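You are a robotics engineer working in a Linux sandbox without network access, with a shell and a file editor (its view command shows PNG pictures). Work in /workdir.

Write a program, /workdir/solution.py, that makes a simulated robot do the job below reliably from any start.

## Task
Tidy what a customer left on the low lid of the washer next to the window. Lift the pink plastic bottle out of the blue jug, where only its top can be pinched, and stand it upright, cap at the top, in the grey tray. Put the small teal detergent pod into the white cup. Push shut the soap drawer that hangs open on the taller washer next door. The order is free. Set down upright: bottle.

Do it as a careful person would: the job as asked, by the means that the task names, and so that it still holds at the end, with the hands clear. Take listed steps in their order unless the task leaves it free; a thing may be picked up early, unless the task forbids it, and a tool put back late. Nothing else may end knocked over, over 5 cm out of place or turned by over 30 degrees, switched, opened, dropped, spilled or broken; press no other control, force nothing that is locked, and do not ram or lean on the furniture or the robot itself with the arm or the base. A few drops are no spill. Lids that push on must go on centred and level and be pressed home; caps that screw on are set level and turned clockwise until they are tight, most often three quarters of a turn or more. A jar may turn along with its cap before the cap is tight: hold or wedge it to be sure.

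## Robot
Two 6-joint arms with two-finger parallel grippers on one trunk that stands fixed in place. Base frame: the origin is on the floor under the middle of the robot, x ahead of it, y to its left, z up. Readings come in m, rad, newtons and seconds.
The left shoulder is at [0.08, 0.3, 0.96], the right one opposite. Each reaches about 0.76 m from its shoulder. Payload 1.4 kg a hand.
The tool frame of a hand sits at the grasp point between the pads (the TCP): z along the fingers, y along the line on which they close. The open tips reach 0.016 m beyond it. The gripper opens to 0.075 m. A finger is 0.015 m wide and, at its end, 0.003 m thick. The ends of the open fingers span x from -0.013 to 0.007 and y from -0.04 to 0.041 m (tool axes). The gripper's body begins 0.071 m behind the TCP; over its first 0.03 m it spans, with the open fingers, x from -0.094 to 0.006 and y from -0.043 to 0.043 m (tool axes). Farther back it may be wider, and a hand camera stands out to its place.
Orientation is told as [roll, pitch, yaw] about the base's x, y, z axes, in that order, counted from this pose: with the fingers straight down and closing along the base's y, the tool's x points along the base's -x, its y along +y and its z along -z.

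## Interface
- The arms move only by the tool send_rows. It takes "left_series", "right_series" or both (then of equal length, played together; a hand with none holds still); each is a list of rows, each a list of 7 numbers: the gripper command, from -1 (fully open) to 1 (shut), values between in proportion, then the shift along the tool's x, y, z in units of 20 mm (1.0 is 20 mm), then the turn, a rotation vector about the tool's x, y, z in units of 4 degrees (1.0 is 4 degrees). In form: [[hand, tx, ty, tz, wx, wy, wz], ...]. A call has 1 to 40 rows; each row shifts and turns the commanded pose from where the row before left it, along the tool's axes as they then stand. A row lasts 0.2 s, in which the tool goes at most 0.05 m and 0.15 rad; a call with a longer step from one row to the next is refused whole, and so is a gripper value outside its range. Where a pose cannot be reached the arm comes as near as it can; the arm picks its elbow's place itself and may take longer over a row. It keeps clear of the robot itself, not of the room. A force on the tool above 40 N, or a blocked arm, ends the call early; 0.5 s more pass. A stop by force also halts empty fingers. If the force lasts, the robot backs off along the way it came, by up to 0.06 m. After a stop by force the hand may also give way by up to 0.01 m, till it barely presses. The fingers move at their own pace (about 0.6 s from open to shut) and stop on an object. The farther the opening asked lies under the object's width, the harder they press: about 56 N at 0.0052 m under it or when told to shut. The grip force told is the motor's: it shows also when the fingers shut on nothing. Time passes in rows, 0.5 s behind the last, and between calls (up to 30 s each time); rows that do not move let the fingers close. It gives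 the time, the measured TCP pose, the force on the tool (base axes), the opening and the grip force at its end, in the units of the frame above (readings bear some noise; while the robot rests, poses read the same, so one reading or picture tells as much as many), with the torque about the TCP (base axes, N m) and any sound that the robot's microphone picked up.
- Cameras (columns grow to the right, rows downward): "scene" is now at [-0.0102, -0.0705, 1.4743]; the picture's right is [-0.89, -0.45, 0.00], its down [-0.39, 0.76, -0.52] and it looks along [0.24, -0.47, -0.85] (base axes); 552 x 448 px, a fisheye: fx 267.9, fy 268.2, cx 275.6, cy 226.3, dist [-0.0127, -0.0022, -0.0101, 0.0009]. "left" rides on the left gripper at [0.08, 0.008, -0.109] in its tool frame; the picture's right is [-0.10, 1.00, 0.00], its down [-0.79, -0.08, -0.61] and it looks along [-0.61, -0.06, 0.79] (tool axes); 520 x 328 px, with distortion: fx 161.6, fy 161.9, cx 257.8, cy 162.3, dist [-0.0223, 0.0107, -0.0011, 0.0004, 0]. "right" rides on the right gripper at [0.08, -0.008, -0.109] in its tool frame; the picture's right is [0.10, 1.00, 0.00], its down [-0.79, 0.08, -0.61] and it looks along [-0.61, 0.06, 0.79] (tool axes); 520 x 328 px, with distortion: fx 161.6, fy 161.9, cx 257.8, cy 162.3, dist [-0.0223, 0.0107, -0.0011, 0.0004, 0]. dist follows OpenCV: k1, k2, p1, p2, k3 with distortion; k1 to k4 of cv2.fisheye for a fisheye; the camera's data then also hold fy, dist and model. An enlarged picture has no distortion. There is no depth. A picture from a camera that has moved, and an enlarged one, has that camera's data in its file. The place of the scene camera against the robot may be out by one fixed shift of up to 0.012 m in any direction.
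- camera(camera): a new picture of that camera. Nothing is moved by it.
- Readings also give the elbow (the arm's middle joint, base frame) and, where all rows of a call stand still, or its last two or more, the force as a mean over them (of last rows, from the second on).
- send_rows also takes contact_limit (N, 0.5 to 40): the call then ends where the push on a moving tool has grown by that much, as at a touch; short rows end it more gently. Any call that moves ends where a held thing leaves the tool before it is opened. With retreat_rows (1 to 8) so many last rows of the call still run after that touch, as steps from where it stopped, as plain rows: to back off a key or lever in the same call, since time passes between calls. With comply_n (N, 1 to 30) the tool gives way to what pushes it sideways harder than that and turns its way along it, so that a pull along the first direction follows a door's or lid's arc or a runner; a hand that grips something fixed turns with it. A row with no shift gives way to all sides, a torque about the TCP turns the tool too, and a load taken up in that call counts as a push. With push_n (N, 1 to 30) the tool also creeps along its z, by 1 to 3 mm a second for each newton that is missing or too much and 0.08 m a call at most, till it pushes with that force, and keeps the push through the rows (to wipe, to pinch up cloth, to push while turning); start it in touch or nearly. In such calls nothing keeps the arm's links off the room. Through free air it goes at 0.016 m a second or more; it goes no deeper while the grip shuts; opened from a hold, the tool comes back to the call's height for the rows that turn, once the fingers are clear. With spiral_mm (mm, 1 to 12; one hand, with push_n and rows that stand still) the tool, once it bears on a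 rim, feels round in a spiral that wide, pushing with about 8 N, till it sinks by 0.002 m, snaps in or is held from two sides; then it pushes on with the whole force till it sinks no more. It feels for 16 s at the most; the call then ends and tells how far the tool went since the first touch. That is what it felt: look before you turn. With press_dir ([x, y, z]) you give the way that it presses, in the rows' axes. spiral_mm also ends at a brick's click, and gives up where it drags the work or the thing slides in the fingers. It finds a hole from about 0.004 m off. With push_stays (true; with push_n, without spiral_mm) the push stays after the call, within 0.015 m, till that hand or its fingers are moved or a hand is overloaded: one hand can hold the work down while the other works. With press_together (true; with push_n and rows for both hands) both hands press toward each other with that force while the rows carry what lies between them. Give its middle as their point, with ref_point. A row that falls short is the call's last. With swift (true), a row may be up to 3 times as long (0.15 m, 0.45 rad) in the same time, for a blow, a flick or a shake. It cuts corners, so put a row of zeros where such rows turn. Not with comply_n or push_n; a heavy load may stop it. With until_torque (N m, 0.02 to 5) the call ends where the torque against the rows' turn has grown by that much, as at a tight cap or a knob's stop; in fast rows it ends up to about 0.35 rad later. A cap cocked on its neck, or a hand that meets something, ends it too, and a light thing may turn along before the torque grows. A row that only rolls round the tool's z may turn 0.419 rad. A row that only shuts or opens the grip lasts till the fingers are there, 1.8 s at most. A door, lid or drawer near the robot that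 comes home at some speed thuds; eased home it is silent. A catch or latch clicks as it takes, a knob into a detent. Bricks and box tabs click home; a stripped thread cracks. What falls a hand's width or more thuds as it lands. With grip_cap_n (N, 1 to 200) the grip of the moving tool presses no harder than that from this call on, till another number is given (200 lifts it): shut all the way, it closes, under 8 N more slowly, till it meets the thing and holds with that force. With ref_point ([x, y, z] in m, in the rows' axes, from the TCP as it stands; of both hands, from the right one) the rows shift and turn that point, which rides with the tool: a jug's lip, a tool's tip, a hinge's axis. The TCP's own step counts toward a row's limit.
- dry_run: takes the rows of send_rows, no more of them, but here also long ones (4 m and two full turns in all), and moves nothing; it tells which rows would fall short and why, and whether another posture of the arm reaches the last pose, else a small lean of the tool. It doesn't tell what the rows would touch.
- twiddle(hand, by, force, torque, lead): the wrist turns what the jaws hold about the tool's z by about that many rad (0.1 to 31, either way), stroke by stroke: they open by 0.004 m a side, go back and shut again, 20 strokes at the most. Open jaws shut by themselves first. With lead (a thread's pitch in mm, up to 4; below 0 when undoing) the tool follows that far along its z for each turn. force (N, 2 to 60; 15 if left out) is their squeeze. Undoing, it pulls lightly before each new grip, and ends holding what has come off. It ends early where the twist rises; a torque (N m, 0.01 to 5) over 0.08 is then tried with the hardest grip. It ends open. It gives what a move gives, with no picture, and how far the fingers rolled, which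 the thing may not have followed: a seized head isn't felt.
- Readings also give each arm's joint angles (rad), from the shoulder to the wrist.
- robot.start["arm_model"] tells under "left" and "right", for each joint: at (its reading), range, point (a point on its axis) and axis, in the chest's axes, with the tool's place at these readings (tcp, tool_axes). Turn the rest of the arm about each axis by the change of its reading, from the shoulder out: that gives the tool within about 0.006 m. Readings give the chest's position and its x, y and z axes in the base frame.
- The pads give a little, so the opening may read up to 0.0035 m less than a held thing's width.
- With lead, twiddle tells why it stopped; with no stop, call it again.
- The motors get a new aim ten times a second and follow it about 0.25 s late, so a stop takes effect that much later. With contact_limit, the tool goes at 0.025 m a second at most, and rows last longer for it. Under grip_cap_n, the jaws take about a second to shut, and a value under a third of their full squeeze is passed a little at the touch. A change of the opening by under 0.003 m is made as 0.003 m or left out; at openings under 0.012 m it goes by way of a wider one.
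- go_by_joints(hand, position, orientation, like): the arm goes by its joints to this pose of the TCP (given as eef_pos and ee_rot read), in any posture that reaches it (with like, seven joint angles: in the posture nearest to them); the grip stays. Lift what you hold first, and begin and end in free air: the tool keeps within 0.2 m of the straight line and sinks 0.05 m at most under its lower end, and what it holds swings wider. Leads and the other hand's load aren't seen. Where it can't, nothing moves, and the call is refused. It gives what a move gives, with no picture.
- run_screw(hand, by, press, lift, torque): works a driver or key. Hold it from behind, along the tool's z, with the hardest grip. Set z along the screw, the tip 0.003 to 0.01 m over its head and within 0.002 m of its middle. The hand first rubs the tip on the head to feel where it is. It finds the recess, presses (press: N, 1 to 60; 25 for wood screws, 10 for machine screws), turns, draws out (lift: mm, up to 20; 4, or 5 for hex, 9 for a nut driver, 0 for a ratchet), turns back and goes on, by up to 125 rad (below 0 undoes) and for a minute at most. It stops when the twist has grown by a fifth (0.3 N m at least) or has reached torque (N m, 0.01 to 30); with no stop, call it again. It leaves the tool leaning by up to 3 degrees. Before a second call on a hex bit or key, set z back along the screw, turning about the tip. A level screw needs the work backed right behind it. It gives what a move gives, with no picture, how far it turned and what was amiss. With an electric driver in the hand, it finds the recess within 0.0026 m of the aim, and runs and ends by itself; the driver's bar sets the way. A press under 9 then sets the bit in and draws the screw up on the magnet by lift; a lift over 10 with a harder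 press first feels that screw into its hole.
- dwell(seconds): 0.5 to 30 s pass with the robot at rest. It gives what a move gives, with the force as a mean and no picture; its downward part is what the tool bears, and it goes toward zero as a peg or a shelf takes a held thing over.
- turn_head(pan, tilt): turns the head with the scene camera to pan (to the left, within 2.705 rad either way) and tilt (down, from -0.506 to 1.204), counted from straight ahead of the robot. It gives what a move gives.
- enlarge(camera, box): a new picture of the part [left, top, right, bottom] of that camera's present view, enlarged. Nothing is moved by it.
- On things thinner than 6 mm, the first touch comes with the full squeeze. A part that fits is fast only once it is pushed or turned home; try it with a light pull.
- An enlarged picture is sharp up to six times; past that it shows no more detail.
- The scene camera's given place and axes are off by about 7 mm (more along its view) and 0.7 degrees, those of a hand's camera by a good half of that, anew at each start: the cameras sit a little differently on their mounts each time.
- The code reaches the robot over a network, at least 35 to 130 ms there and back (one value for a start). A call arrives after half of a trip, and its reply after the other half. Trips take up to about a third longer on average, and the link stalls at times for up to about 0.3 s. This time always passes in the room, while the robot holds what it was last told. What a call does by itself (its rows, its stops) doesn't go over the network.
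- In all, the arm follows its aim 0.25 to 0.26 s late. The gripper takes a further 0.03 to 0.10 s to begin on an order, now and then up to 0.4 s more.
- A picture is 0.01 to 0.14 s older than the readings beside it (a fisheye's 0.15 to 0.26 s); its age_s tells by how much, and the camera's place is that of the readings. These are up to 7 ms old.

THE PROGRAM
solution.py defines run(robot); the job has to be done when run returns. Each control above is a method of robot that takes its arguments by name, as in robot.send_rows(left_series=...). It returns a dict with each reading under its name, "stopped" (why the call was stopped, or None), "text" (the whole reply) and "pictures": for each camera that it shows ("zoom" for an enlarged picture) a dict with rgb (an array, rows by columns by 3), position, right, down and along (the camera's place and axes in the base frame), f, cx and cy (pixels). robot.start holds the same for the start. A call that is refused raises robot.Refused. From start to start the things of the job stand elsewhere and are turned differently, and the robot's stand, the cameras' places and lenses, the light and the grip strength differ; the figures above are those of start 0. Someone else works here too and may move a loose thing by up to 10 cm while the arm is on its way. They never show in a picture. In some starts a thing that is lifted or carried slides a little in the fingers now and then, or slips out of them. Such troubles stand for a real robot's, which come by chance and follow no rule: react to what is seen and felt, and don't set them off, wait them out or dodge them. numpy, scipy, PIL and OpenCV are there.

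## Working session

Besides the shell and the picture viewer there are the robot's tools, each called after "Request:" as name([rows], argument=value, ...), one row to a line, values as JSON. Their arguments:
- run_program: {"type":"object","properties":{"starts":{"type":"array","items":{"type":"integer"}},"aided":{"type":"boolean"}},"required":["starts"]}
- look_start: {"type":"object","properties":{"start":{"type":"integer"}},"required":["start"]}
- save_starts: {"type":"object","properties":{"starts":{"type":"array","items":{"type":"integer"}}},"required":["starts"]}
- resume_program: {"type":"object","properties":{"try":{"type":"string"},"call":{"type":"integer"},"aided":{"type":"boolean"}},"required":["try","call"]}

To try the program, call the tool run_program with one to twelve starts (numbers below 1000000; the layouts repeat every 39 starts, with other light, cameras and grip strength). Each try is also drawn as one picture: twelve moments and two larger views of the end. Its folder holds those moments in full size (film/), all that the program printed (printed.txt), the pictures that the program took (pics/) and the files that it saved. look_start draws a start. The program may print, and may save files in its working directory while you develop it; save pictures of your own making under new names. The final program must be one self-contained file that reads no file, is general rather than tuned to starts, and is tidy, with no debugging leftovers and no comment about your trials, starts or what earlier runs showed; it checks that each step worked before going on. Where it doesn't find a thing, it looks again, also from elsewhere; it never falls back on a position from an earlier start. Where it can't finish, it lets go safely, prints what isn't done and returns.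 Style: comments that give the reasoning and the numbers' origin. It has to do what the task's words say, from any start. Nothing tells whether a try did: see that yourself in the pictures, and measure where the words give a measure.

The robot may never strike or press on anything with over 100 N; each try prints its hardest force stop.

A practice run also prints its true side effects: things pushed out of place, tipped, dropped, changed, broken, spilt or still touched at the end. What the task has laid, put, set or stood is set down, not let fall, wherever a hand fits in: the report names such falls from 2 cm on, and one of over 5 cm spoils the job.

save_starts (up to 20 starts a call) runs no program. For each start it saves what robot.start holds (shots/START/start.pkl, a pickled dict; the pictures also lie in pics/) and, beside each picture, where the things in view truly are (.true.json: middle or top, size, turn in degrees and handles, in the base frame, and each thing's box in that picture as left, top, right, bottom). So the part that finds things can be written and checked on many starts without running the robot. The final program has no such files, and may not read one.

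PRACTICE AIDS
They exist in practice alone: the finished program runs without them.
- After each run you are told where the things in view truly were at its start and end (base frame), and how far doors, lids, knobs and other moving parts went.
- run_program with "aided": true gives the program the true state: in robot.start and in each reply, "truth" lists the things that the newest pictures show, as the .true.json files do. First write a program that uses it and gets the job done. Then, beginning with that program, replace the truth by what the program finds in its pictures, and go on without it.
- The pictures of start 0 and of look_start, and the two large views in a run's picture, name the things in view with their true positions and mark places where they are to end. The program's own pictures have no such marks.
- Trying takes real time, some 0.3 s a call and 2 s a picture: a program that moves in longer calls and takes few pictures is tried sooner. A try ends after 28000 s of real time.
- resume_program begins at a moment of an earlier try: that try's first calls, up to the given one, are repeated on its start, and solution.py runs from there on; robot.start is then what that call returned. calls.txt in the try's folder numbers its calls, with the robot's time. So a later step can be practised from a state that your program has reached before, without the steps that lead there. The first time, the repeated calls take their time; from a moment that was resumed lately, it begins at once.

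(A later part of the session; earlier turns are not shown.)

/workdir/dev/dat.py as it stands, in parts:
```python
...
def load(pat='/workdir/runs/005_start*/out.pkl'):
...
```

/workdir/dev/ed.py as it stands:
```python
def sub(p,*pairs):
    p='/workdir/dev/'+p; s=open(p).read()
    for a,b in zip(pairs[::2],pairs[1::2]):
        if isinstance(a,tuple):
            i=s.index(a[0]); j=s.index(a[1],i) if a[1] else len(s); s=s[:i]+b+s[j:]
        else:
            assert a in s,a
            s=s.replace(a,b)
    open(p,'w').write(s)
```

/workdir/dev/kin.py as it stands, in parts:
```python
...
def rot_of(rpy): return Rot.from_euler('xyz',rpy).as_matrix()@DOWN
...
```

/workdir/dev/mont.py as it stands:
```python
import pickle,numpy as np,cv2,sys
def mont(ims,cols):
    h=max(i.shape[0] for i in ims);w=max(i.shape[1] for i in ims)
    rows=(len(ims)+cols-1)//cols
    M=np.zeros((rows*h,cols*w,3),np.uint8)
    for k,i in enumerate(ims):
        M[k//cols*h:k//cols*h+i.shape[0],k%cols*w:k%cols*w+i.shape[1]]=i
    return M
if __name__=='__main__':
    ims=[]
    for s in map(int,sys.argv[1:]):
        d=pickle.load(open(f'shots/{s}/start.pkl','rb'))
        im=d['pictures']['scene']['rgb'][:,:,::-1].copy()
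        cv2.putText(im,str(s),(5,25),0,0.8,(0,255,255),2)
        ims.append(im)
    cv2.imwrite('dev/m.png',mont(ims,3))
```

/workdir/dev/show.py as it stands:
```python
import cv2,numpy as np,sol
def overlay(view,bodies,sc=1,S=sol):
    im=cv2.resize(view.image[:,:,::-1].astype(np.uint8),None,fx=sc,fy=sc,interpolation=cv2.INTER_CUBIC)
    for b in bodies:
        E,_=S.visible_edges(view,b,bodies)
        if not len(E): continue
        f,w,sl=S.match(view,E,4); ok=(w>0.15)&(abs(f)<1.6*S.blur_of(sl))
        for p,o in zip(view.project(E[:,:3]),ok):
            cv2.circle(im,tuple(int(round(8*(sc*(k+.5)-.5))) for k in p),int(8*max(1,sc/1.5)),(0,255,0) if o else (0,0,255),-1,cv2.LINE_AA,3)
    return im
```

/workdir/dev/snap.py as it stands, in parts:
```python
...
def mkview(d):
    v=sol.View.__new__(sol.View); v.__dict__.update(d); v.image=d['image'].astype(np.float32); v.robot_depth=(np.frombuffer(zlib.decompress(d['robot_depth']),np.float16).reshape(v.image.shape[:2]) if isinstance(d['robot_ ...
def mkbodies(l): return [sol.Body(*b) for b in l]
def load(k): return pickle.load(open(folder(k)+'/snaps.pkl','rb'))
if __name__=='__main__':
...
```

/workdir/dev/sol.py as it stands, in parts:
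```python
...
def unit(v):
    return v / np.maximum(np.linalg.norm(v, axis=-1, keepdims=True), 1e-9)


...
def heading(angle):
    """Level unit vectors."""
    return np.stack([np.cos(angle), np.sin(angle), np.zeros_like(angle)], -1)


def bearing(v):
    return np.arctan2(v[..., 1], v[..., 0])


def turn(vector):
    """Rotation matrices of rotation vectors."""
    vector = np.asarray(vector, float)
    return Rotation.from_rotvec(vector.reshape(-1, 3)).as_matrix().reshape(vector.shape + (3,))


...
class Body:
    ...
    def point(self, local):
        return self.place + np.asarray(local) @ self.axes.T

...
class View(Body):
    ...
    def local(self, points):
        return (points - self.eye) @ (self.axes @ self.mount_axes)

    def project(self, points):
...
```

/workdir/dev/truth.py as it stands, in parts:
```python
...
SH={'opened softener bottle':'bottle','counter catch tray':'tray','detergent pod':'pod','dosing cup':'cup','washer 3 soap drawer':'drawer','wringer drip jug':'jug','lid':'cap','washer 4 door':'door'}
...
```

```bash
cd /workdir/dev; cat > v3.py <<'EOF'
import pickle,sys,glob,numpy as np
from truth import SH,frame
for d in sorted(glob.glob('../runs/%s*'%sys.argv[1])):
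    C=pickle.load(open(d+'/calls.pkl','rb'))['calls']; T={}; at={}; seq=[]; sb=[]
    for i,(n,k,r) in enumerate(C):
        for t in r.get('truth') or []: T[SH.get(t['name'])]=t; at[SH.get(t['name'])]=i
        if n=='send_rows':
            h='left' if 'left_series' in k else 'right'; w=(1-k[h+'_series'][-1][0])/2*.075
            if 0.01<w<0.04: seq.append((r[h+'_grip_width'],r[h+'_finger_force']))
    s=np.array(seq or [(0,0)])
    print(d[8:],'pod-cup',np.round(1e3*np.subtract(T['pod']['centre'],T['cup']['centre'])),at['pod'],'/',len(C),'gap %.0f..%.0f F %.1f max %.1f min %.1f'%(1e3*s[0,0],1e3*s[:,0].min(),s[0,1],s[:,1].max(),s[:,1].min()))
EOF
python -W ignore v3.py 019; grep -n -B8 -A3 "TRUTH cup" /workdir/runs/019_start110/log.txt | cut -c1-190
```

```text
019_start104 pod-cup [  3.   0. -19.] 130 / 131 gap 26..23 F 2.5 max 2.6 min 0.9
019_start105 pod-cup [ -6.   3. -17.] 144 / 145 gap 27..26 F 3.2 max 3.2 min 1.2
019_start106 pod-cup [ -2.  -1. -19.] 155 / 156 gap 28..22 F 2.2 max 3.5 min 2.1
019_start107 pod-cup [ -3.   1. -18.] 178 / 179 gap 26..26 F 2.8 max 2.9 min 1.5
019_start110 pod-cup [ -1.   1. -19.] 159 / 160 gap 27..24 F 1.7 max 3.0 min 1.7
019_start112 pod-cup [ -3.   0. -18.] 142 / 143 gap 27..27 F 2.7 max 2.7 min 1.5
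019_start114 pod-cup [  0.   1. -19.] 143 / 144 gap 28..19 F 1.7 max 3.4 min 0.8
019_start115 pod-cup [ -3.   1. -19.] 155 / 156 gap 27..27 F 3.0 max 3.2 min 1.7
019_start116 pod-cup [  3.  -1. -18.] 97 / 145 gap 27..27 F 2.9 max 2.9 min 1.5
019_start83 pod-cup [  6.  -1. -17.] 169 / 170 gap 29..23 F 1.0 max 3.6 min 1.0
019_start93 pod-cup [  4.   0. -17.] 144 / 145 gap 28..28 F 3.0 max 3.0 min 1.7
72- 88  135.7 #17 right jug 62/80 e[-2  0  0]; bott 28/83 e[-2  0  1]; cup 76/72 e[0 1 0]; wash 17/97
73- 90  138.9   glide right n2 at [ 0.115 -0.148  1.017] p77 b0.91 err [ 0.1 -0.3 -0.1] lead [ 3 -4  2] F [-5.  2.  0.] gap 0.0237 2.6
74- 91  138.9 look right (0.003, 0.01, 'cup') 0.81 d [-0.6  0.  -0.3] [ 0.1 -0.  -0.1] off [ 0.7 -0.2  0.2 -1.5 -0.9  3.5] [-12   7  -3] load [ 7.3  1.  15.5] [-53.8  -0.6]
75- 91  138.9 #18 right jug 48/83 e[-2  0  0]; bott 23/99 e[-2  0  1]; cup 84/59 e[0 1 0]; wash 13/100
76- 92  140.6   glide right n1 at [ 0.119 -0.148  1.008] p77 b0.90 err [-0.3 -0.3 -0.5] lead [ 3 -3  3] F [-7.  1. -1.] gap 0.0237 2.8
77- 93  140.6 look right (0.003, 0.01, 'cup') 0.81 d [ 0.9 -1.1 -0. ] [-0.1  0.   0. ] off [ 0.7 -0.2  0.1 -1.5 -0.7  3.5] [-12   6  -3] load [ 7.3  1.  15.5] [-53.8  -0.6]
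78- 93  140.6 #19 right jug 53/75 e[-2  0  0]; bott 20/78 e[-2  0  1]; cup 78/65 e[0 1 0]; wash 13/96
79- 98  146.2   glide right n5 at [ 0.122 -0.148  1.004] p77 b0.89 err [-0.1 -0.6 -1.2] lead [ 0 -2 -4] F [-4.  0.  1.] gap 0.0237 2.6
80: 99  146.2    TRUTH cup [-11.   5.   0.] 0
81- 99  147.6   grip right n1 at [ 0.121 -0.149  1.004] p77 b0.89 err  lead [ 0 -1 -5] F [-1. -0. -0.] gap 0.0636 0.1
82-101  149.8   glide right n2 at [ 0.116 -0.147  1.018] p78 b0.91 err [0.8 0.1 0.6] lead [-3 -2  9] F [ 7.  0. -0.] gap 0.0636 0.0
83-102  151.2   glide right n1 at [ 0.103 -0.146  1.041] p78 b0.95 err [1.2 0.5 1.1] lead [-5 -3  7] F [13. -2.  1.] gap 0.0636 0.1
```

```bash
cd /workdir/dev; cat > x2.py <<'EOF'
import pickle,sys,glob,numpy as np
from truth import SH,frame
from kin import rot_of
rows=[]
for d in sorted(glob.glob('../runs/0[12]*')):
    if int(d[8:11])<int(sys.argv[1]): continue
    try: C=pickle.load(open(d+'/calls.pkl','rb'))['calls']
    except Exception: continue
    T={}; pw=0.075
    for i,(n,k,r) in enumerate(C):
        P=dict(T); now=[]
        for t in r.get('truth') or []: T[SH.get(t['name'])]=t; now.append(SH.get(t['name']))
        if n=='send_rows' and 'right_series' in k:
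            w=(1-k['right_series'][-1][0])/2*.075
            if 0.01<pw<0.04 and w>0.05 and 'cup' in P and 'pod' in P:
                R=rot_of(r['right_ee_rot']); f=R[:,2]*[1,1,0]; f/=np.linalg.norm(f); A=np.array([f,np.cross([0,0,1],f),[0,0,1]])
                c=np.array(P['cup']['centre']); rel=A@(P['pod']['centre']-c)-[0,0,.0425]
                cs=(np.array(P['pod'].get('corners',[c]*4))-c)@A.T
                rows.append((np.linalg.norm(T['cup']['centre']-c),'%-13s p%2.0f pod %s low %3.0f rmax %2.0f shift %s'%(d[8:].replace('_start',':'),np.degrees(np.arccos(-R[2,2])),np.round(1e3*rel).astype(int),1e3*(cs[:,2].min()-.0425),1e3*np.hypot(*cs[:,:2].T).max(),np.round(1e3*A@(T['cup']['centre']-c))[:2].astype(int))))
            pw=w
for r in sorted(rows): print(r[1])
EOF
python -W ignore x2.py 16
```

```text
018:83        p54 pod [ 20  90 117] low 116 rmax 117 shift [0 0]
018:87        p80 pod [ 2 -1 16] low  -0 rmax 26 shift [0 0]
018:93        p66 pod [ 24 287 225] low 220 rmax 314 shift [0 0]
018:93        p81 pod [-2  1 10] low   3 rmax 29 shift [0 0]
018:98        p78 pod [ 2  2 14] low  -1 rmax 26 shift [0 1]
017:43        p85 pod [ 1  3 12] low  -1 rmax 28 shift [0 1]
018:100       p79 pod [ 2  0 10] low  -3 rmax 28 shift [1 0]
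018:84        p83 pod [ 7 -2 12] low   1 rmax 32 shift [0 1]
019:104       p79 pod [-2  0  8] low  -6 rmax 25 shift [1 0]
019:105       p76 pod [ 1  0 10] low  -5 rmax 25 shift [ 0 -1]
019:83        p77 pod [2 1 7] low  -0 rmax 28 shift [ 1 -1]
016:74        p79 pod [ 1 -1 10] low  -1 rmax 25 shift [ 2 -1]
018:91        p79 pod [ 6 -1 10] low   2 rmax 31 shift [-1 -2]
018:95        p87 pod [ 6 -1 12] low   3 rmax 30 shift [ 2 -1]
019:106       p79 pod [ 4  0 10] low  -0 rmax 28 shift [-1 -2]
019:93        p81 pod [-1 -2 10] low  -6 rmax 25 shift [ 1 -2]
019:107       p77 pod [ 3  1 12] low   3 rmax 27 shift [ 2 -1]
016:31        p78 pod [ 2  2 12] low  -1 rmax 26 shift [3 0]
017:1         p75 pod [ 0 -1 14] low   3 rmax 25 shift [ 3 -1]
016:30        p88 pod [ 6 -1 18] low   6 rmax 33 shift [3 0]
019:116       p82 pod [ 0 -2 10] low  -3 rmax 26 shift [ 3 -1]
017:53        p87 pod [ 5  0 16] low   2 rmax 29 shift [-4  0]
016:35        p79 pod [ 1 -1  8] low  -6 rmax 26 shift [ 4 -1]
018:97        p76 pod [ 6 -1 12] low   3 rmax 32 shift [-4 -2]
018:88        p76 pod [ 1  0 12] low  -3 rmax 23 shift [ 4 -1]
018:83        p77 pod [-4  1 12] low   4 rmax 31 shift [1 6]
019:112       p83 pod [ 4  1 14] low   2 rmax 29 shift [-7 -2]
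019:114       p81 pod [11  1 18] low   2 rmax 34 shift [-7 -2]
017:47        p84 pod [ 4 -1 16] low  -2 rmax 24 shift [-7  3]
018:101       p78 pod [ 1  0 12] low   5 rmax 29 shift [-9  0]
019:115       p71 pod [ 4 -1 10] low   2 rmax 29 shift [-8  6]
018:102       p77 pod [ 5 -1 10] low   2 rmax 30 shift [-10   3]
019:110       p76 pod [13 -1 20] low   7 rmax 35 shift [-11   4]
```

```bash
cd /workdir/dev; cat > x3.py <<'EOF'
import pickle,sys,glob,numpy as np,cv2,sol
from snap import *
ims=[];D=[]
for d in sorted(glob.glob('../runs/0[12]*')):
    if int(d[8:11])<16: continue
    S=pickle.load(open(d+'/snaps.pkl','rb'))
    L=[s for s in S if s['tag']=='right' and 'pod' in s.get('held',[])]
    if not L or not L[-1]['F']: continue
    s=L[-1]; v=mkview(s['view']); F=s['F']; pod=[b for b in mkbodies(s['bodies']) if b.name=='pod'][0]
    t=F[0].T@(np.array(s['T']['pod']['centre'])-F[1])
    true=(t-v.place)@v.axes; bel=(pod.point([0,0,.0095])-v.place)@v.axes
    D.append(dict(k=d[8:],view=s['view'],true=true,bel=bel,axes=v.axes.T@pod.axes,gap=s['pre']['gap'],bodies=s['bodies']))
pickle.dump(D,open('podhold.pkl','wb'))
D.sort(key=lambda d:-np.linalg.norm(d['true']-d['bel']))
for d in D[:8]+D[-4:]:
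    v=mkview(d['view']); c=v.project(v.point([0,0,.012])).astype(int)
    im=cv2.resize(np.ascontiguousarray(v.image[c[1]-45:c[1]+45,c[0]-55:c[0]+55,::-1]).astype(np.uint8),None,fx=3,fy=3,interpolation=cv2.INTER_CUBIC)
    for p,col in((d['true'],(0,0,255)),(d['bel'],(0,255,255))): cv2.circle(im,tuple(((v.project(v.point(p))-c+[55.5,45.5])*3).astype(int).tolist()),3,col,-1)
    cv2.putText(im,d['k'][9:]+' %s'%np.round(1e3*(d['true']-d['bel'])).astype(int),(3,14),0,0.5,(0,255,255),1); ims.append(im)
cv2.imwrite('m.png',mont(ims,4))
E=np.array([d['true']-d['bel'] for d in D])*1e3; print(E.mean(0),np.cov(E.T).round(1))
EOF
python -W ignore x3.py
```

```text
[-2.35605013 -0.43574314  0.22900022] [[10.3  0.7 -6.4]
 [ 0.7  2.  -1.4]
 [-6.4 -1.4 10.8]]
```

View /workdir/dev/m.png

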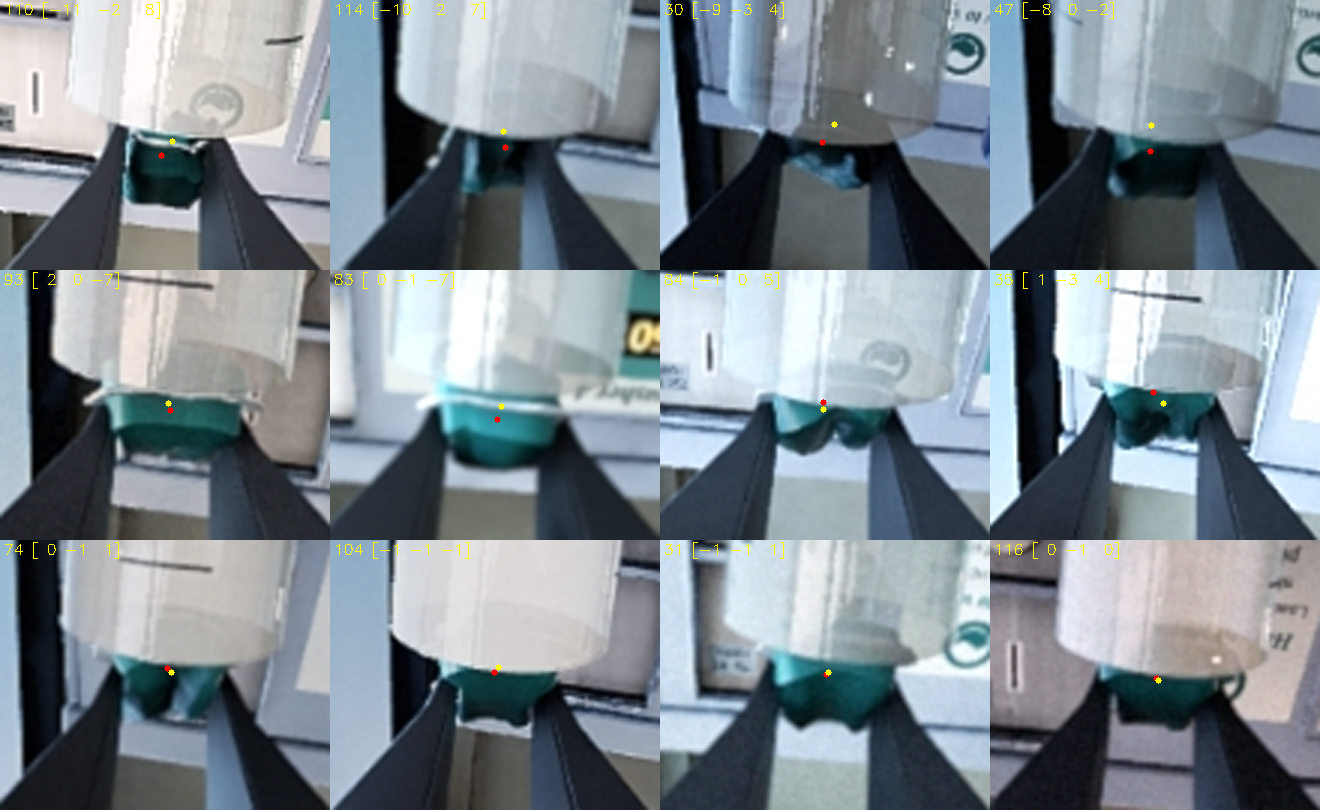

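```bash
cd /workdir/dev; cat > x4.py <<'EOF'
import pickle,numpy as np,sol
from snap import *
from truth import SH
from kin import rot_of
D=pickle.load(open('podhold.pkl','rb')); D.sort(key=lambda d:-np.linalg.norm(d['true']-d['bel']))
for d in D[:22]:
    up=d['axes'][:,2]; f=sol.unit(np.cross(sol.Y,up)); A=np.array([f,np.cross(up,f),up])
    C=pickle.load(open('/workdir/runs/'+d['k']+'/calls.pkl','rb'))['calls']; T={}; pw=1; o=''
    for n,k,r in C:
        P=dict(T)
        for t in r.get('truth') or []: T[SH.get(t['name'])]=t
        if n=='send_rows' and 'right_series' in k:
            w=(1-k['right_series'][-1][0])/2*.075
            if pw>.05 and .01<w<.04:
                R=rot_of(r['right_ee_rot']); c=np.array(P['pod']['corners']); a=np.degrees(sol.bearing(c[1]-c[0])-sol.bearing(R[:,2])); h=sol.turn(sol.bearing(R[:,2])*sol.Z)
                o='askew %3.0f F %.1f moved %s top %.0f'%((a+45)%90-45,r['right_finger_force'],np.round(1e3*np.subtract(T['pod']['centre'],P['pod']['centre'])@h).astype(int),1e3*(T['pod']['top_z']-.905))
            pw=w
    print('%-13s p%.0f'%(d['k'],np.degrees(np.arccos(-up[2]))),'bel',np.round(1e3*A@(d['bel']-sol.POD_PAD)).astype(int),'true',np.round(1e3*A@(d['true']-sol.POD_PAD)).astype(int),o)
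EOF
python -W ignore x4.py
```

```text
Traceback (most recent call last):
  File "/workdir/dev/x4.py", line 15, in <module>
    R=rot_of(r['right_ee_rot']); c=np.array(P['pod']['corners']); a=np.degrees(sol.bearing(c[1]-c[0])-sol.bearing(R[:,2])); h=sol.turn(sol.bearing(R[:,2])*sol.Z)
                                            ~~~~~~~~^^^^^^^^^^^
KeyError: 'corners'
```

```bash
cd /workdir/dev; python - <<'EOF'
from ed import sub
sub('x4.py',"c=np.array(P['pod']['corners']); a=np.degrees(sol.bearing(c[1]-c[0])-sol.bearing(R[:,2]));","c=np.array(P['pod'].get('corners',[[0,0,0],sol.heading(np.radians(P['pod'].get('turn',P['pod'].get('yaw',np.nan))))])); a=np.degrees(sol.bearing(c[1]-c[0])-sol.bearing(R[:,2]));","T['pod']['top_z']","T['pod'].get('top_z',np.nan)")
EOF
python -W ignore x4.py
```

```text
019_start110  p36 bel [-1  1  1] true [13 -1  1] askew  -7 F 1.7 moved [1 3 3] top 26
019_start114  p39 bel [-1  2 -3] true [11  3 -2] askew -18 F 1.7 moved [2 0 2] top 25
016_start30   p45 bel [ 3  1 -6] true [13 -2 -1] askew  -5 F 3.0 moved [1 2 4] top 27
017_start47   p46 bel [ 1 -2 -5] true [ 5 -2  2] askew -27 F 2.4 moved [4 0 5] top 30
018_start93   p48 bel [-1  0 -2] true [-8  0  2] askew   8 F 2.9 moved [1 1 1] top 26
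018_start83   p42 bel [-2  1 -1] true [-7  0  4] askew  32 F 3.8 moved [0 0 2] top 29
018_start84   p48 bel [ 0 -1  0] true [ 4 -1 -3] askew  -1 F 4.9 moved [0 0 2] top 25
016_start35   p30 bel [-2  1 -1] true [-1 -2 -5] askew  12 F 4.2 moved [ 0 -2  2] top 24
019_start93   p27 bel [ 0 -1  1] true [-2  0  4] askew  -7 F 3.0 moved [0 0 2] top 25
017_start53   p45 bel [ 5 -1 -2] true [ 8 -1  1] askew  11 F 2.0 moved [ 0 -1  3] top 25
019_start106  p36 bel [-1  1 -3] true [ 2 -1 -3] askew  13 F 2.2 moved [1 0 2] top 24
019_start83   p52 bel [-4  1 -5] true [-1 -2 -3] askew   2 F 1.0 moved [2 0 3] top 25
018_start87   p27 bel [0 0 0] true [ 3 -1  0] askew   8 F 3.6 moved [0 1 2] top 26
019_start115  p48 bel [-2 -4 -1] true [-3 -1  0] askew   1 F 3.0 moved [0 3 2] top 25
018_start101  p54 bel [ 2  1 -3] true [ 4  0 -1] askew -10 F 3.4 moved [ 1 -2  3] top 27
018_start98   p27 bel [-1  1  2] true [ 2 -1  2] askew   1 F 3.9 moved [0 1 3] top 26
017_start43   p48 bel [-2 -1  0] true [-2  0  3] askew -32 F 3.7 moved [1 2 3] top 25
018_start91   p51 bel [-1 -2 -2] true [ 2 -2 -2] askew  -7 F 3.2 moved [4 1 2] top 25
018_start95   p51 bel [-1 -1 -1] true [1 0 0] askew  20 F 2.7 moved [2 0 2] top 25
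018_start100  p36 bel [-2  0 -1] true [-1 -1  1] askew   7 F 2.6 moved [2 0 3] top 27
018_start102  p48 bel [-1 -1 -2] true [-1 -2  0] askew  -1 F 2.5 moved [1 1 3] top 25
017_start1    p24 bel [ 0 -1 -1] true [ 1 -1  1] askew  22 F 3.3 moved [3 0 2] top 26
```

```bash
cd /workdir/dev; cat > x5.py <<'EOF'
import pickle,numpy as np,sol,sys
from truth import SH
from kin import rot_of
for key in sys.argv[1:]:
    C=pickle.load(open('/workdir/runs/'+key+'/calls.pkl','rb'))['calls']; o=[]; p0=None
    for n,k,r in C:
        T={SH.get(t['name']):t for t in r.get('truth') or []}
        if n=='send_rows' and 'right_series' in k:
            w=(1-k['right_series'][-1][0])/2*.075
            if .01<w<.04 and 'pod' in T:
                p=(np.array(T['pod']['centre'])-r['right_eef_pos'])@rot_of(r['right_ee_rot'])
                if p0 is None: p0=p; t0=r['time']
                o.append('%.0fs:%d,%d/%.0f/%.1f'%(r['time']-t0,*np.round(1e3*(p-p0))[::2],1e3*r['right_grip_width'],r['right_finger_force']))
    print(key,' '.join(o))
EOF
python -W ignore x5.py 019_start110 019_start114 016_start30 017_start47 018_start93 019_start104
```

```text
019_start110 0s:0,0/27/1.7 1s:0,0/24/2.7 2s:-1,1/24/2.0 3s:0,2/24/2.6 4s:0,2/24/2.7 5s:-1,2/24/3.0 6s:-1,2/24/2.1 7s:0,2/24/2.1 8s:-1,1/24/2.1 10s:0,1/24/2.7 15s:-2,-3/24/2.5 16s:-2,-3/24/2.6 17s:-3,-2/24/2.7 19s:-2,-2/24/2.1 20s:-2,-3/24/2.6 22s:-2,-2/24/2.8 24s:-2,-2/24/2.7 25s:-2,-3/24/2.3 25s:-2,-2/24/2.3 26s:-2,-3/24/2.6 27s:-2,-2/24/2.6
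019_start114 0s:0,0/28/1.7 2s:0,-1/24/0.8 3s:-1,-2/19/2.8 4s:-2,0/19/3.4 4s:-2,0/19/2.5 5s:-2,1/19/2.5 6s:-1,1/19/2.0 8s:-1,1/19/1.9 9s:0,2/19/1.7 10s:-1,1/19/2.1 14s:-5,-2/19/2.3 16s:-4,-3/19/1.6 16s:-4,-2/19/1.8 18s:-5,-3/19/2.2 19s:-4,-2/19/1.7 20s:-5,-3/19/1.7 21s:-4,-2/19/1.5 22s:-5,-3/19/2.0 23s:-5,-2/19/1.6 24s:-4,-2/19/2.0
016_start30 0s:0,0/28/3.0 1s:-3,3/28/2.8 2s:-2,2/28/2.7 3s:-3,5/28/2.9 4s:-3,5/28/2.5 5s:-4,5/28/3.4 6s:-5,5/28/3.3 7s:-5,5/28/2.7 13s:6,-1/28/3.2 14s:5,-1/28/2.7 16s:5,-1/28/2.8 17s:6,0/28/2.4 18s:5,-1/28/2.8 19s:6,-1/28/2.7 20s:6,-1/28/2.7 21s:6,-2/28/2.4 21s:6,-1/28/2.7 22s:6,-1/28/2.4 23s:6,-1/28/2.7 24s:5,-1/28/2.9
017_start47 0s:0,0/26/2.4 1s:0,0/26/2.1 2s:0,0/26/2.3 3s:0,1/26/2.2 4s:0,1/26/2.0 4s:0,0/26/2.1 5s:0,0/26/1.9 6s:0,1/26/2.0 7s:-1,0/26/2.5 8s:0,1/26/2.5 9s:0,2/26/2.5 10s:0,0/26/1.9 11s:0,1/26/2.6 15s:-2,-3/26/2.0 16s:-1,-3/26/1.7 18s:-1,-3/26/2.5 18s:-1,-3/26/2.3 19s:-2,-3/26/2.2 20s:-2,-3/26/2.1 21s:-1,-4/26/1.5 22s:-1,-4/26/2.5
018_start93 0s:0,0/28/1.5 1s:0,1/28/1.4 2s:1,1/28/1.0 3s:0,2/28/1.5 4s:2,1/28/1.4 5s:4,1/28/1.4 10s:12,4/28/1.9 11s:13,4/28/0.8 15s:9,4/28/1.2 16s:10,3/28/1.3 23s:-6,8/28/1.5 28s:-3,8/28/0.8 29s:-4,7/28/1.1 163s:4,-6/26/2.9 165s:4,-4/27/2.4 165s:4,-4/27/2.4 166s:4,-5/27/1.7 167s:4,-4/27/2.1 168s:4,-4/27/3.0 169s:5,-4/27/2.4 171s:5,-4/27/2.6 178s:12,-4/27/2.2 180s:12,-5/27/2.1 182s:12,-5/27/2.6 182s:12,-4/27/2.4 183s:12,-4/27/2.4 184s:12,-4/27/2.6 185s:13,-5/27/1.5 186s:12,-4/27/2.3 187s:12,-4/27/1.9 188s:12,-5/27/2.6 189s:11,-5/27/2.4
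019_start104 0s:0,0/26/2.5 1s:0,1/26/1.7 2s:0,1/26/1.5 2s:1,1/26/2.1 4s:0,1/26/1.8 5s:0,1/26/1.6 6s:0,1/26/1.7 11s:-3,-2/26/1.5 12s:-3,-2/26/1.7 15s:-3,-2/26/0.9 16s:-4,-2/23/2.6 16s:-3,-2/23/2.3 18s:-4,-2/23/2.0 19s:-3,-2/23/2.6
```

```bash
cd /workdir/runs; for s in 110 114; do echo "## $s"; grep -n -m1 "grip right.*gap 0.02" 019_start$s/log.txt | cut -d: -f1 | while read n; do sed -n "$((n-9)),$((n+9))p" 019_start$s/log.txt | sed 's/  */ /g' | cut -c1-165; done; done
```

```text
## 110
 48 89.8 search pod ok 0.61 [ 0.01 -0.167 0.905]
 50 94.8 glide right n2 at [-0.008 -0.153 0.994] p41 b0.53 err [-0.4 0.9 0.5] lead [-1 -1 10] F [ 7. -0. 2.] gap 0.0639 0.1
 57 101.9 glide right n7 at [-0.008 -0.152 0.951] p36 b0.51 err [-0.4 0.8 2.1] lead [ 0 -2 7] F [-7. 0. -3.] gap 0.0639 0.1
 58 101.9 look right (0.003, 0.01, 'pod') 0.80 d [ 0.5 1.4 -0.6] [-0.1 -0. -0.1] off [ 0.6 -0.2 -0.2 -1.8 -0.5 3.4] [-11 5 -3]
 58 101.9 #14 right jug 75/97 e[-2 0 0]; bott 7/100 e[-2 0 1]; cup 34/62 e[0 1 0]; pod 100/59 e[-7 8 1]; wash 10/89
 65 108.8 glide right n7 at [ 0.003 -0.161 0.93 ] p36 b0.47 err [ 1. 0.2 -0.8] lead [ 0 -2 6] F [4. 0. 1.] gap 0.0639 0.1
 66 108.8 look right (0.003, 0.01, 'pod') 0.84 d [-0.3 -1.4 -0.2] [ 0.1 0.1 -0. ] off [ 0.6 -0.2 -0.2 -1.7 -0.5 3.3] [-11 5 -3]
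 66 108.8 #15 right jug 52/97 e[-2 0 0]; cup 15/54 e[0 1 0]; pod 100/67 e[-7 8 1]; wash 12/97
 73 115.3 glide right n7 at [ 0.007 -0.164 0.922] p36 b0.46 err [ 0.3 0.2 -1.9] lead [-1 -4 1] F [0. 0. 0.] gap 0.0639 0.0
 74 118.9 grip right n1 at [ 0.007 -0.166 0.922] p36 b0.47 err lead [-1 -2 1] F [ 4. -0. 2.] gap 0.027 1.7
 78 122.6 glide right n3 at [-0. -0.16 0.93] p35 b0.49 err [-2.8 0.5 -0.4] lead [ 2 -1 10] F [-4. -1. -3.] gap 0.0237 2.7
 80 124.8 glide right n2 at [-0.01 -0.152 0.948] p36 b0.52 err [-1.8 0.4 -1. ] lead [ 0 -2 9] F [15. 0. 4.] gap 0.0237 2.1
 82 127.0 glide right n2 at [-0.022 -0.143 0.972] p36 b0.53 err [-1. -0.1 1.8] lead [ 1 0 12] F [-4. -0. -3.] gap 0.0237 2.1
 83 128.4 glide right n1 at [-0.034 -0.132 0.995] p36 b0.52 err [ 1.3 -0.5 -0.9] lead [-1 0 13] F [ 1. -0. -2.] gap 0.0237 2.7
 86 135.7 travel right n3 at [ 0.101 -0.148 1.04 ] p77 b0.96 err [-1.2 -1. 0.7] lead [ 1 -3 -5] F [-1. 0. -0.] gap 0.0237 2.7
 87 135.7 search cup NONE 0.32 [ 0.125 -0.148 0.905]
 87 135.7 #16 head draw 94/73 open -1; jug 83/95 e[-2 0 0]; tray 100/86 e[ 0 -2 0]; bott 26/63 e[-2 0 1]; cup 42/64 e[0 1 0]; wash 52/90
 88 135.7 look right (0.008, 0.025, 'cup') 0.85 d [-1.6 2.8 -1.7] [0.2 0.2 0.2] off [ 0.7 -0.3 0.1 -1.5 -0.8 3.6] [-12 7 -3] load [ 7.3 1. 15.5] [-53.8 -0.6]
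 88 135.7 #17 right jug 62/80 e[-2 0 0]; bott 28/83 e[-2 0 1]; cup 76/72 e[0 1 0]; wash 17/97
## 114
 44 80.1 search pod ok 0.55 [ 0.041 -0.15 0.905]
 46 84.8 glide right n2 at [ 0. -0.111 0.989] p45 b0.59 err [-0. 0.2 3. ] lead [-1 -2 6] F [ 2. -0. -0.] gap 0.0641 0.2
 48 87.8 glide right n2 at [ 0.028 -0.141 0.948] p40 b0.52 err [-0.9 0.5 0. ] lead [ 2 -4 -5] F [-8. -1. -2.] gap 0.0641 0.1
 49 87.8 look right (0.003, 0.01, 'pod') 0.80 d [-0.4 0.9 -0.4] [-0.1 0.1 0.1] off [-0.4 -0.5 0.3 -1.5 0.7 -3.9] [-1 -2 -3]
 49 87.8 #13 right jug 75/90 e[-2 1 0]; bott 12/64 e[-2 0 1]; cup 22/85 e[ 0 -2 0]; pod 100/69 e[-9 7 0]; wash 5/100
 50 90.6 glide right n1 at [ 0.034 -0.146 0.931] p39 b0.49 err [-0.5 -0.8 1.1] lead [ 2 -3 -7] F [-2. -0. 0.] gap 0.0641 0.0
 51 90.6 look right (0.003, 0.01, 'pod') 0.83 d [ 0.3 -0.1 0.2] [-0. 0.1 -0.1] off [-0.4 -0.5 0.3 -1.4 0.7 -4. ] [ 0 -3 -3]
 51 90.6 #14 right jug 68/97 e[-2 1 0]; bott 3/68 e[-2 0 1]; cup 18/73 e[ 0 -2 0]; pod 100/65 e[-9 7 0]; wash 4/100
 58 96.7 glide right n7 at [ 0.036 -0.148 0.926] p39 b0.46 err [-1.4 -1.2 2.6] lead [ 0 -2 -6] F [-8. 1. -2.] gap 0.0641 0.1
 59 99.9 grip right n1 at [ 0.036 -0.148 0.926] p39 b0.46 err lead [ 0 -3 -6] F [-1. 1. 1.] gap 0.0279 1.7
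 64 105.0 glide right n3 at [ 0.034 -0.145 0.928] p39 b0.51 err [-1.1 0.2 -2.6] lead [-2 0 5] F [ 8. -0. 1.] gap 0.0187 2.5
 65 106.2 glide right n1 at [ 0.028 -0.14 0.946] p39 b0.51 err [-0.8 1.4 -1.5] lead [-1 -1 6] F [9. 0. 1.] gap 0.0187 2.0
 66 107.4 glide right n1 at [ 0.02 -0.137 0.966] p40 b0.53 err [-1.7 0. -2.2] lead [ 0 -1 9] F [11. 1. 2.] gap 0.0187 1.9
 68 109.6 glide right n2 at [ 0.013 -0.131 0.995] p41 b0.49 err [-0.6 0.4 2.3] lead [ 0 -2 10] F [-5. -1. -3.] gap 0.0187 2.1
 71 116.2 travel right n3 at [ 0.064 -0.29 1.033] p82 b1.31 err [-0.2 0.3 -3.5] lead [ 1 -4 1] F [-5. 2. -1.] gap 0.0187 1.8
 72 116.2 search cup ok 0.50 [ 0.091 -0.292 0.905]
 72 116.2 #15 head draw 88/80 open -1; jug 80/95 e[-2 1 0]; tray 100/89 e[-2 2 0]; bott 28/56 e[-2 0 1]; cup 48/74 e[ 0 -2 0]; wash 52/94
 73 116.2 look right (0.008, 0.025, 'cup') 0.86 d [ 3.8 -1.8 0.2] [-0.7 -0.3 0.4] off [ 0. -0.4 -0.3 -1.7 1. -3.5] [ 1 -10 -5] load [ 9.2 1.7 18.2] [-51. -0.3]
 73 116.2 #16 right jug 35/77 e[-2 1 0]; bott 26/81 e[-2 0 1]; cup 75/72 e[ 0 -2 0]; wash 23/97
```

```bash
cd /workdir/dev; grep -h -B3 "search pod ok 0.[56]" ../runs/019_start11[04]/log.txt | sed 's/  */ /g' | cut -c1-170 | tail -14; cat > crop.py <<'EOF'
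import sys,numpy as np,cv2,sol
from snap import *
name=sys.argv[1]; cols=int(sys.argv[2]); ims=[]
for a in sys.argv[3:]:
    k,idx=a.split(':'); S=load(k)
    for i in idx.split(','):
        raw=i.endswith('r'); i=int(i.rstrip('r')); s=S[i]; v=mkview(s['view']); F=s['F']; t=F[0].T@(np.array(s['T'][name]['centre'])-F[1])
        h=int(np.clip(dict(pod=.04,cup=.07).get(name,.13)*v.focal[0]/v.local(t)[2],15,100)); sc=150/h
        im=overlay(v,[] if raw else mkbodies(s['bodies']),sc); c=((v.project(t)+.5)*sc).astype(int); cv2.circle(im,tuple(c.tolist()),2,(0,0,255),-1)
        im=np.ascontiguousarray(np.pad(im,((150,150),(150,150),(0,0)))[c[1]:c[1]+300,c[0]:c[0]+300]); cv2.putText(im,f'{k[-8:]}:{i}',(3,14),0,0.5,(0,255,255),1); ims.append(im)
cv2.imwrite('m.png',mont(ims,cols))
EOF
python -W ignore crop.py pod 5 019_start110:12,13,13r,14,15 019_start114:11,12,12r,13,14
```

```text
 47 89.8 glide right n2 at [ 0.013 -0.17 0.93 ] p39 b0.50 err [0.2 0.5 0.3] lead [ 1 0 -7] F [-1. -0. 2.] gap 0.0639 0.0
 48 89.8 look right (0.003, 0.01, 'pod') 0.77 d [-0.3 -0.5 1.1] [ 0.1 0.1 -0. ] off [ 0.6 -0.2 -0.2 -1.7 -0.5 3.4] [-11 5 -3]
 48 89.8 #13 right jug 47/93 e[-2 0 0]; cup 24/43 e[0 1 0]; pod 100/50 e[1 0 1]; wash 11/97
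 48 89.8 search pod ok 0.61 [ 0.01 -0.167 0.905]
--
 40 75.4 #10 head draw 88/80 open -1; jug 48/96 e[-2 1 0]; tray 100/86 e[-2 2 0]; bott 16/62 e[-2 0 1]; wash 49/91
 41 75.4 look right (0.008, 0.025, 'pod') 0.79 d [ 1.6 -0.8 -2.3] [-0.2 0.8 -0.4] off [-0.4 -0.5 0.3 -1.6 0.4 -3.9] [-1 -2 -3]
 41 75.4 #11 right jug 73/91 e[-2 1 0]; bott 19/57 e[-2 0 1]; cup 56/85 e[ 0 -2 0]; pod 100/46 e[ 0 -1 1]; wash 9/97
 41 75.4 search pod ok 0.50 [ 0.045 -0.152 0.905]
 43 80.1 glide right n2 at [ 0.031 -0.141 0.945] p45 b0.53 err [ 0.5 -0.9 -0. ] lead [ 2 -2 -6] F [-5. 0. -0.] gap 0.0641 0.0
 44 80.1 look right (0.003, 0.01, 'pod') 0.77 d [ 0.6 -1.5 0.5] [ 0. 0.1 -0.1] off [-0.5 -0.5 0.3 -1.5 0.5 -4. ] [ 0 -3 -3]
 44 80.1 #12 right jug 75/95 e[-2 1 0]; bott 6/71 e[-2 0 1]; cup 45/81 e[ 0 -2 0]; pod 100/49 e[ 0 -1 1]; wash 3/100
 44 80.1 search pod ok 0.55 [ 0.041 -0.15 0.905]
```

View /workdir/dev/m.png

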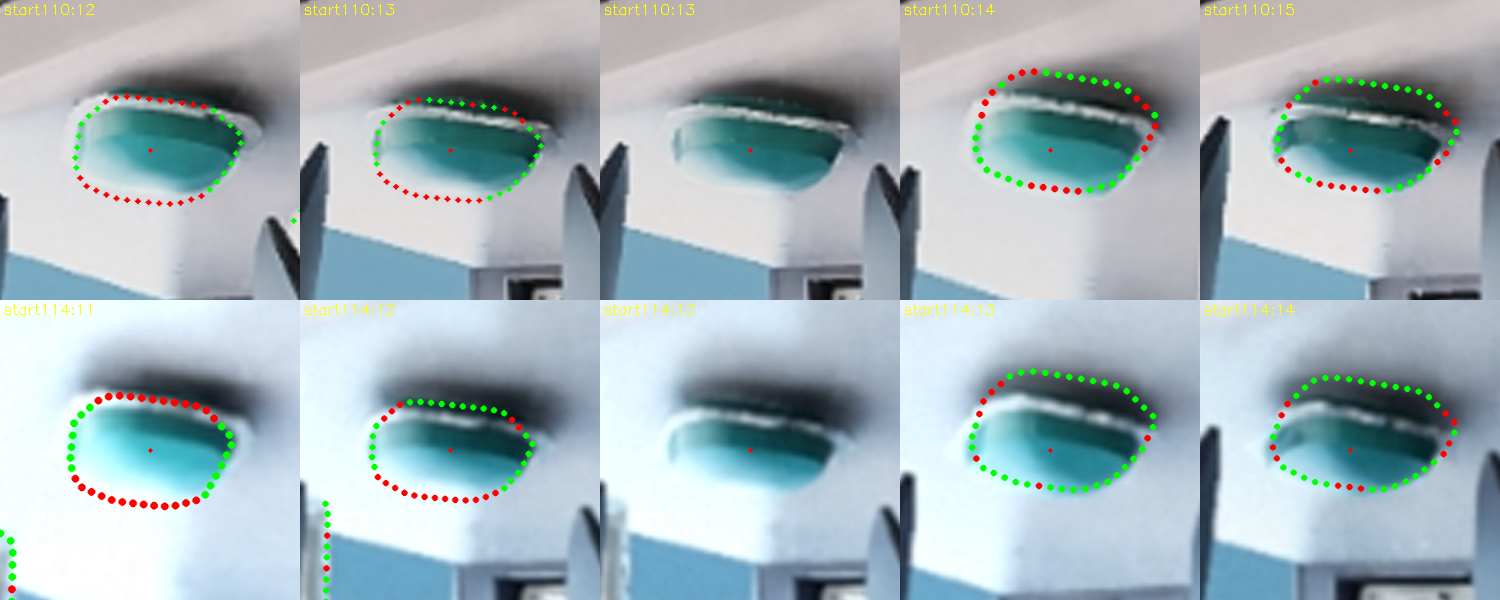

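```bash
cd /workdir/dev; cat > x6.py <<'EOF'
import pickle,numpy as np,sys,glob
from truth import SH
from kin import rot_of
o=[];M=[]
for d in sorted(glob.glob('/workdir/runs/0%s*/calls.pkl'%sys.argv[1])):
    C=pickle.load(open(d,'rb'))['calls']; P=[]; L={}
    for i,(n,k,r) in enumerate(C):
        T={SH.get(t['name']):t for t in r.get('truth') or []}
        for m in('cup','pod','tray','jug'):
            if m in T:
                c=np.array(T[m]['centre'])
                if m in L and abs(c[2]-L[m][2])<.002 and c[2]<(.92 if m=='pod' else 1) and np.linalg.norm(c-L[m])>.014: M.append('%s:%s %.0f'%(d.split('/')[-2][9:],m,1e3*np.linalg.norm(c-L[m])))
                L[m]=c
        if n=='send_rows':
            h='left' if 'left_series' in k else 'right'
            if k[h+'_series'][-1][0]>.99 and r[h+'_grip_width']>.02 and 'bottle' in T: P.append([T['bottle']['centre'][2]-r[h+'_eef_pos'][2],r[h+'_finger_force'],T['bottle'].get('tilt') or 0])
    if P: P=np.array(P); o.append('%s %.0f/%.0fN'%(d.split('/')[-2][9:],1e3*(P[-1,0]-P[0,0]),P[:,1].min()))
print(' | '.join(o)); print(M)
EOF
python -W ignore x6.py 1
```

```text
25 -2/41N | 0 2/44N | 11 -3/44N | 18 -4/44N | 33 4/39N | 4 -2/40N | 8 -2/43N | 0 2/43N | 11 -2/44N | 16 -1/41N | 2 -3/42N | 39 2/42N | 40 0/40N | 46 -2/44N | 51 2/39N | 53 -3/42N | 55 -0/41N | 60 -2/41N | 69 0/42N | 70 -3/42N | 30 1/42N | 31 -2/42N | 35 -3/44N | 74 -3/44N | 1 0/40N | 43 -2/40N | 47 -2/44N | 53 -3/42N | 100 -2/45N | 101 2/49N | 102 1/44N | 83 -1/40N | 84 -3/49N | 87 -4/42N | 88 -2/40N | 91 -2/43N | 93 -3/43N | 95 -1/42N | 97 -2/40N | 98 -2/39N | 104 -1/41N | 105 -1/49N | 106 -2/45N | 107 -1/41N | 110 -1/49N | 112 -2/42N | 114 -3/39N | 115 -2/40N | 116 -4/44N | 83 -1/40N | 93 -4/43N
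['0:cup 94', '51:pod 64', '74:pod 66', '35:pod 27', '35:pod 28', '35:pod 22', '35:pod 19', '74:pod 17', '74:pod 24', '74:pod 26', '74:pod 26', '74:pod 19', '1:cup 68', '101:cup 59', '84:pod 92', '84:pod 19', '84:pod 15', '84:pod 16', '84:pod 19', '95:pod 63', '98:pod 56', '106:pod 95', '107:pod 92']
```

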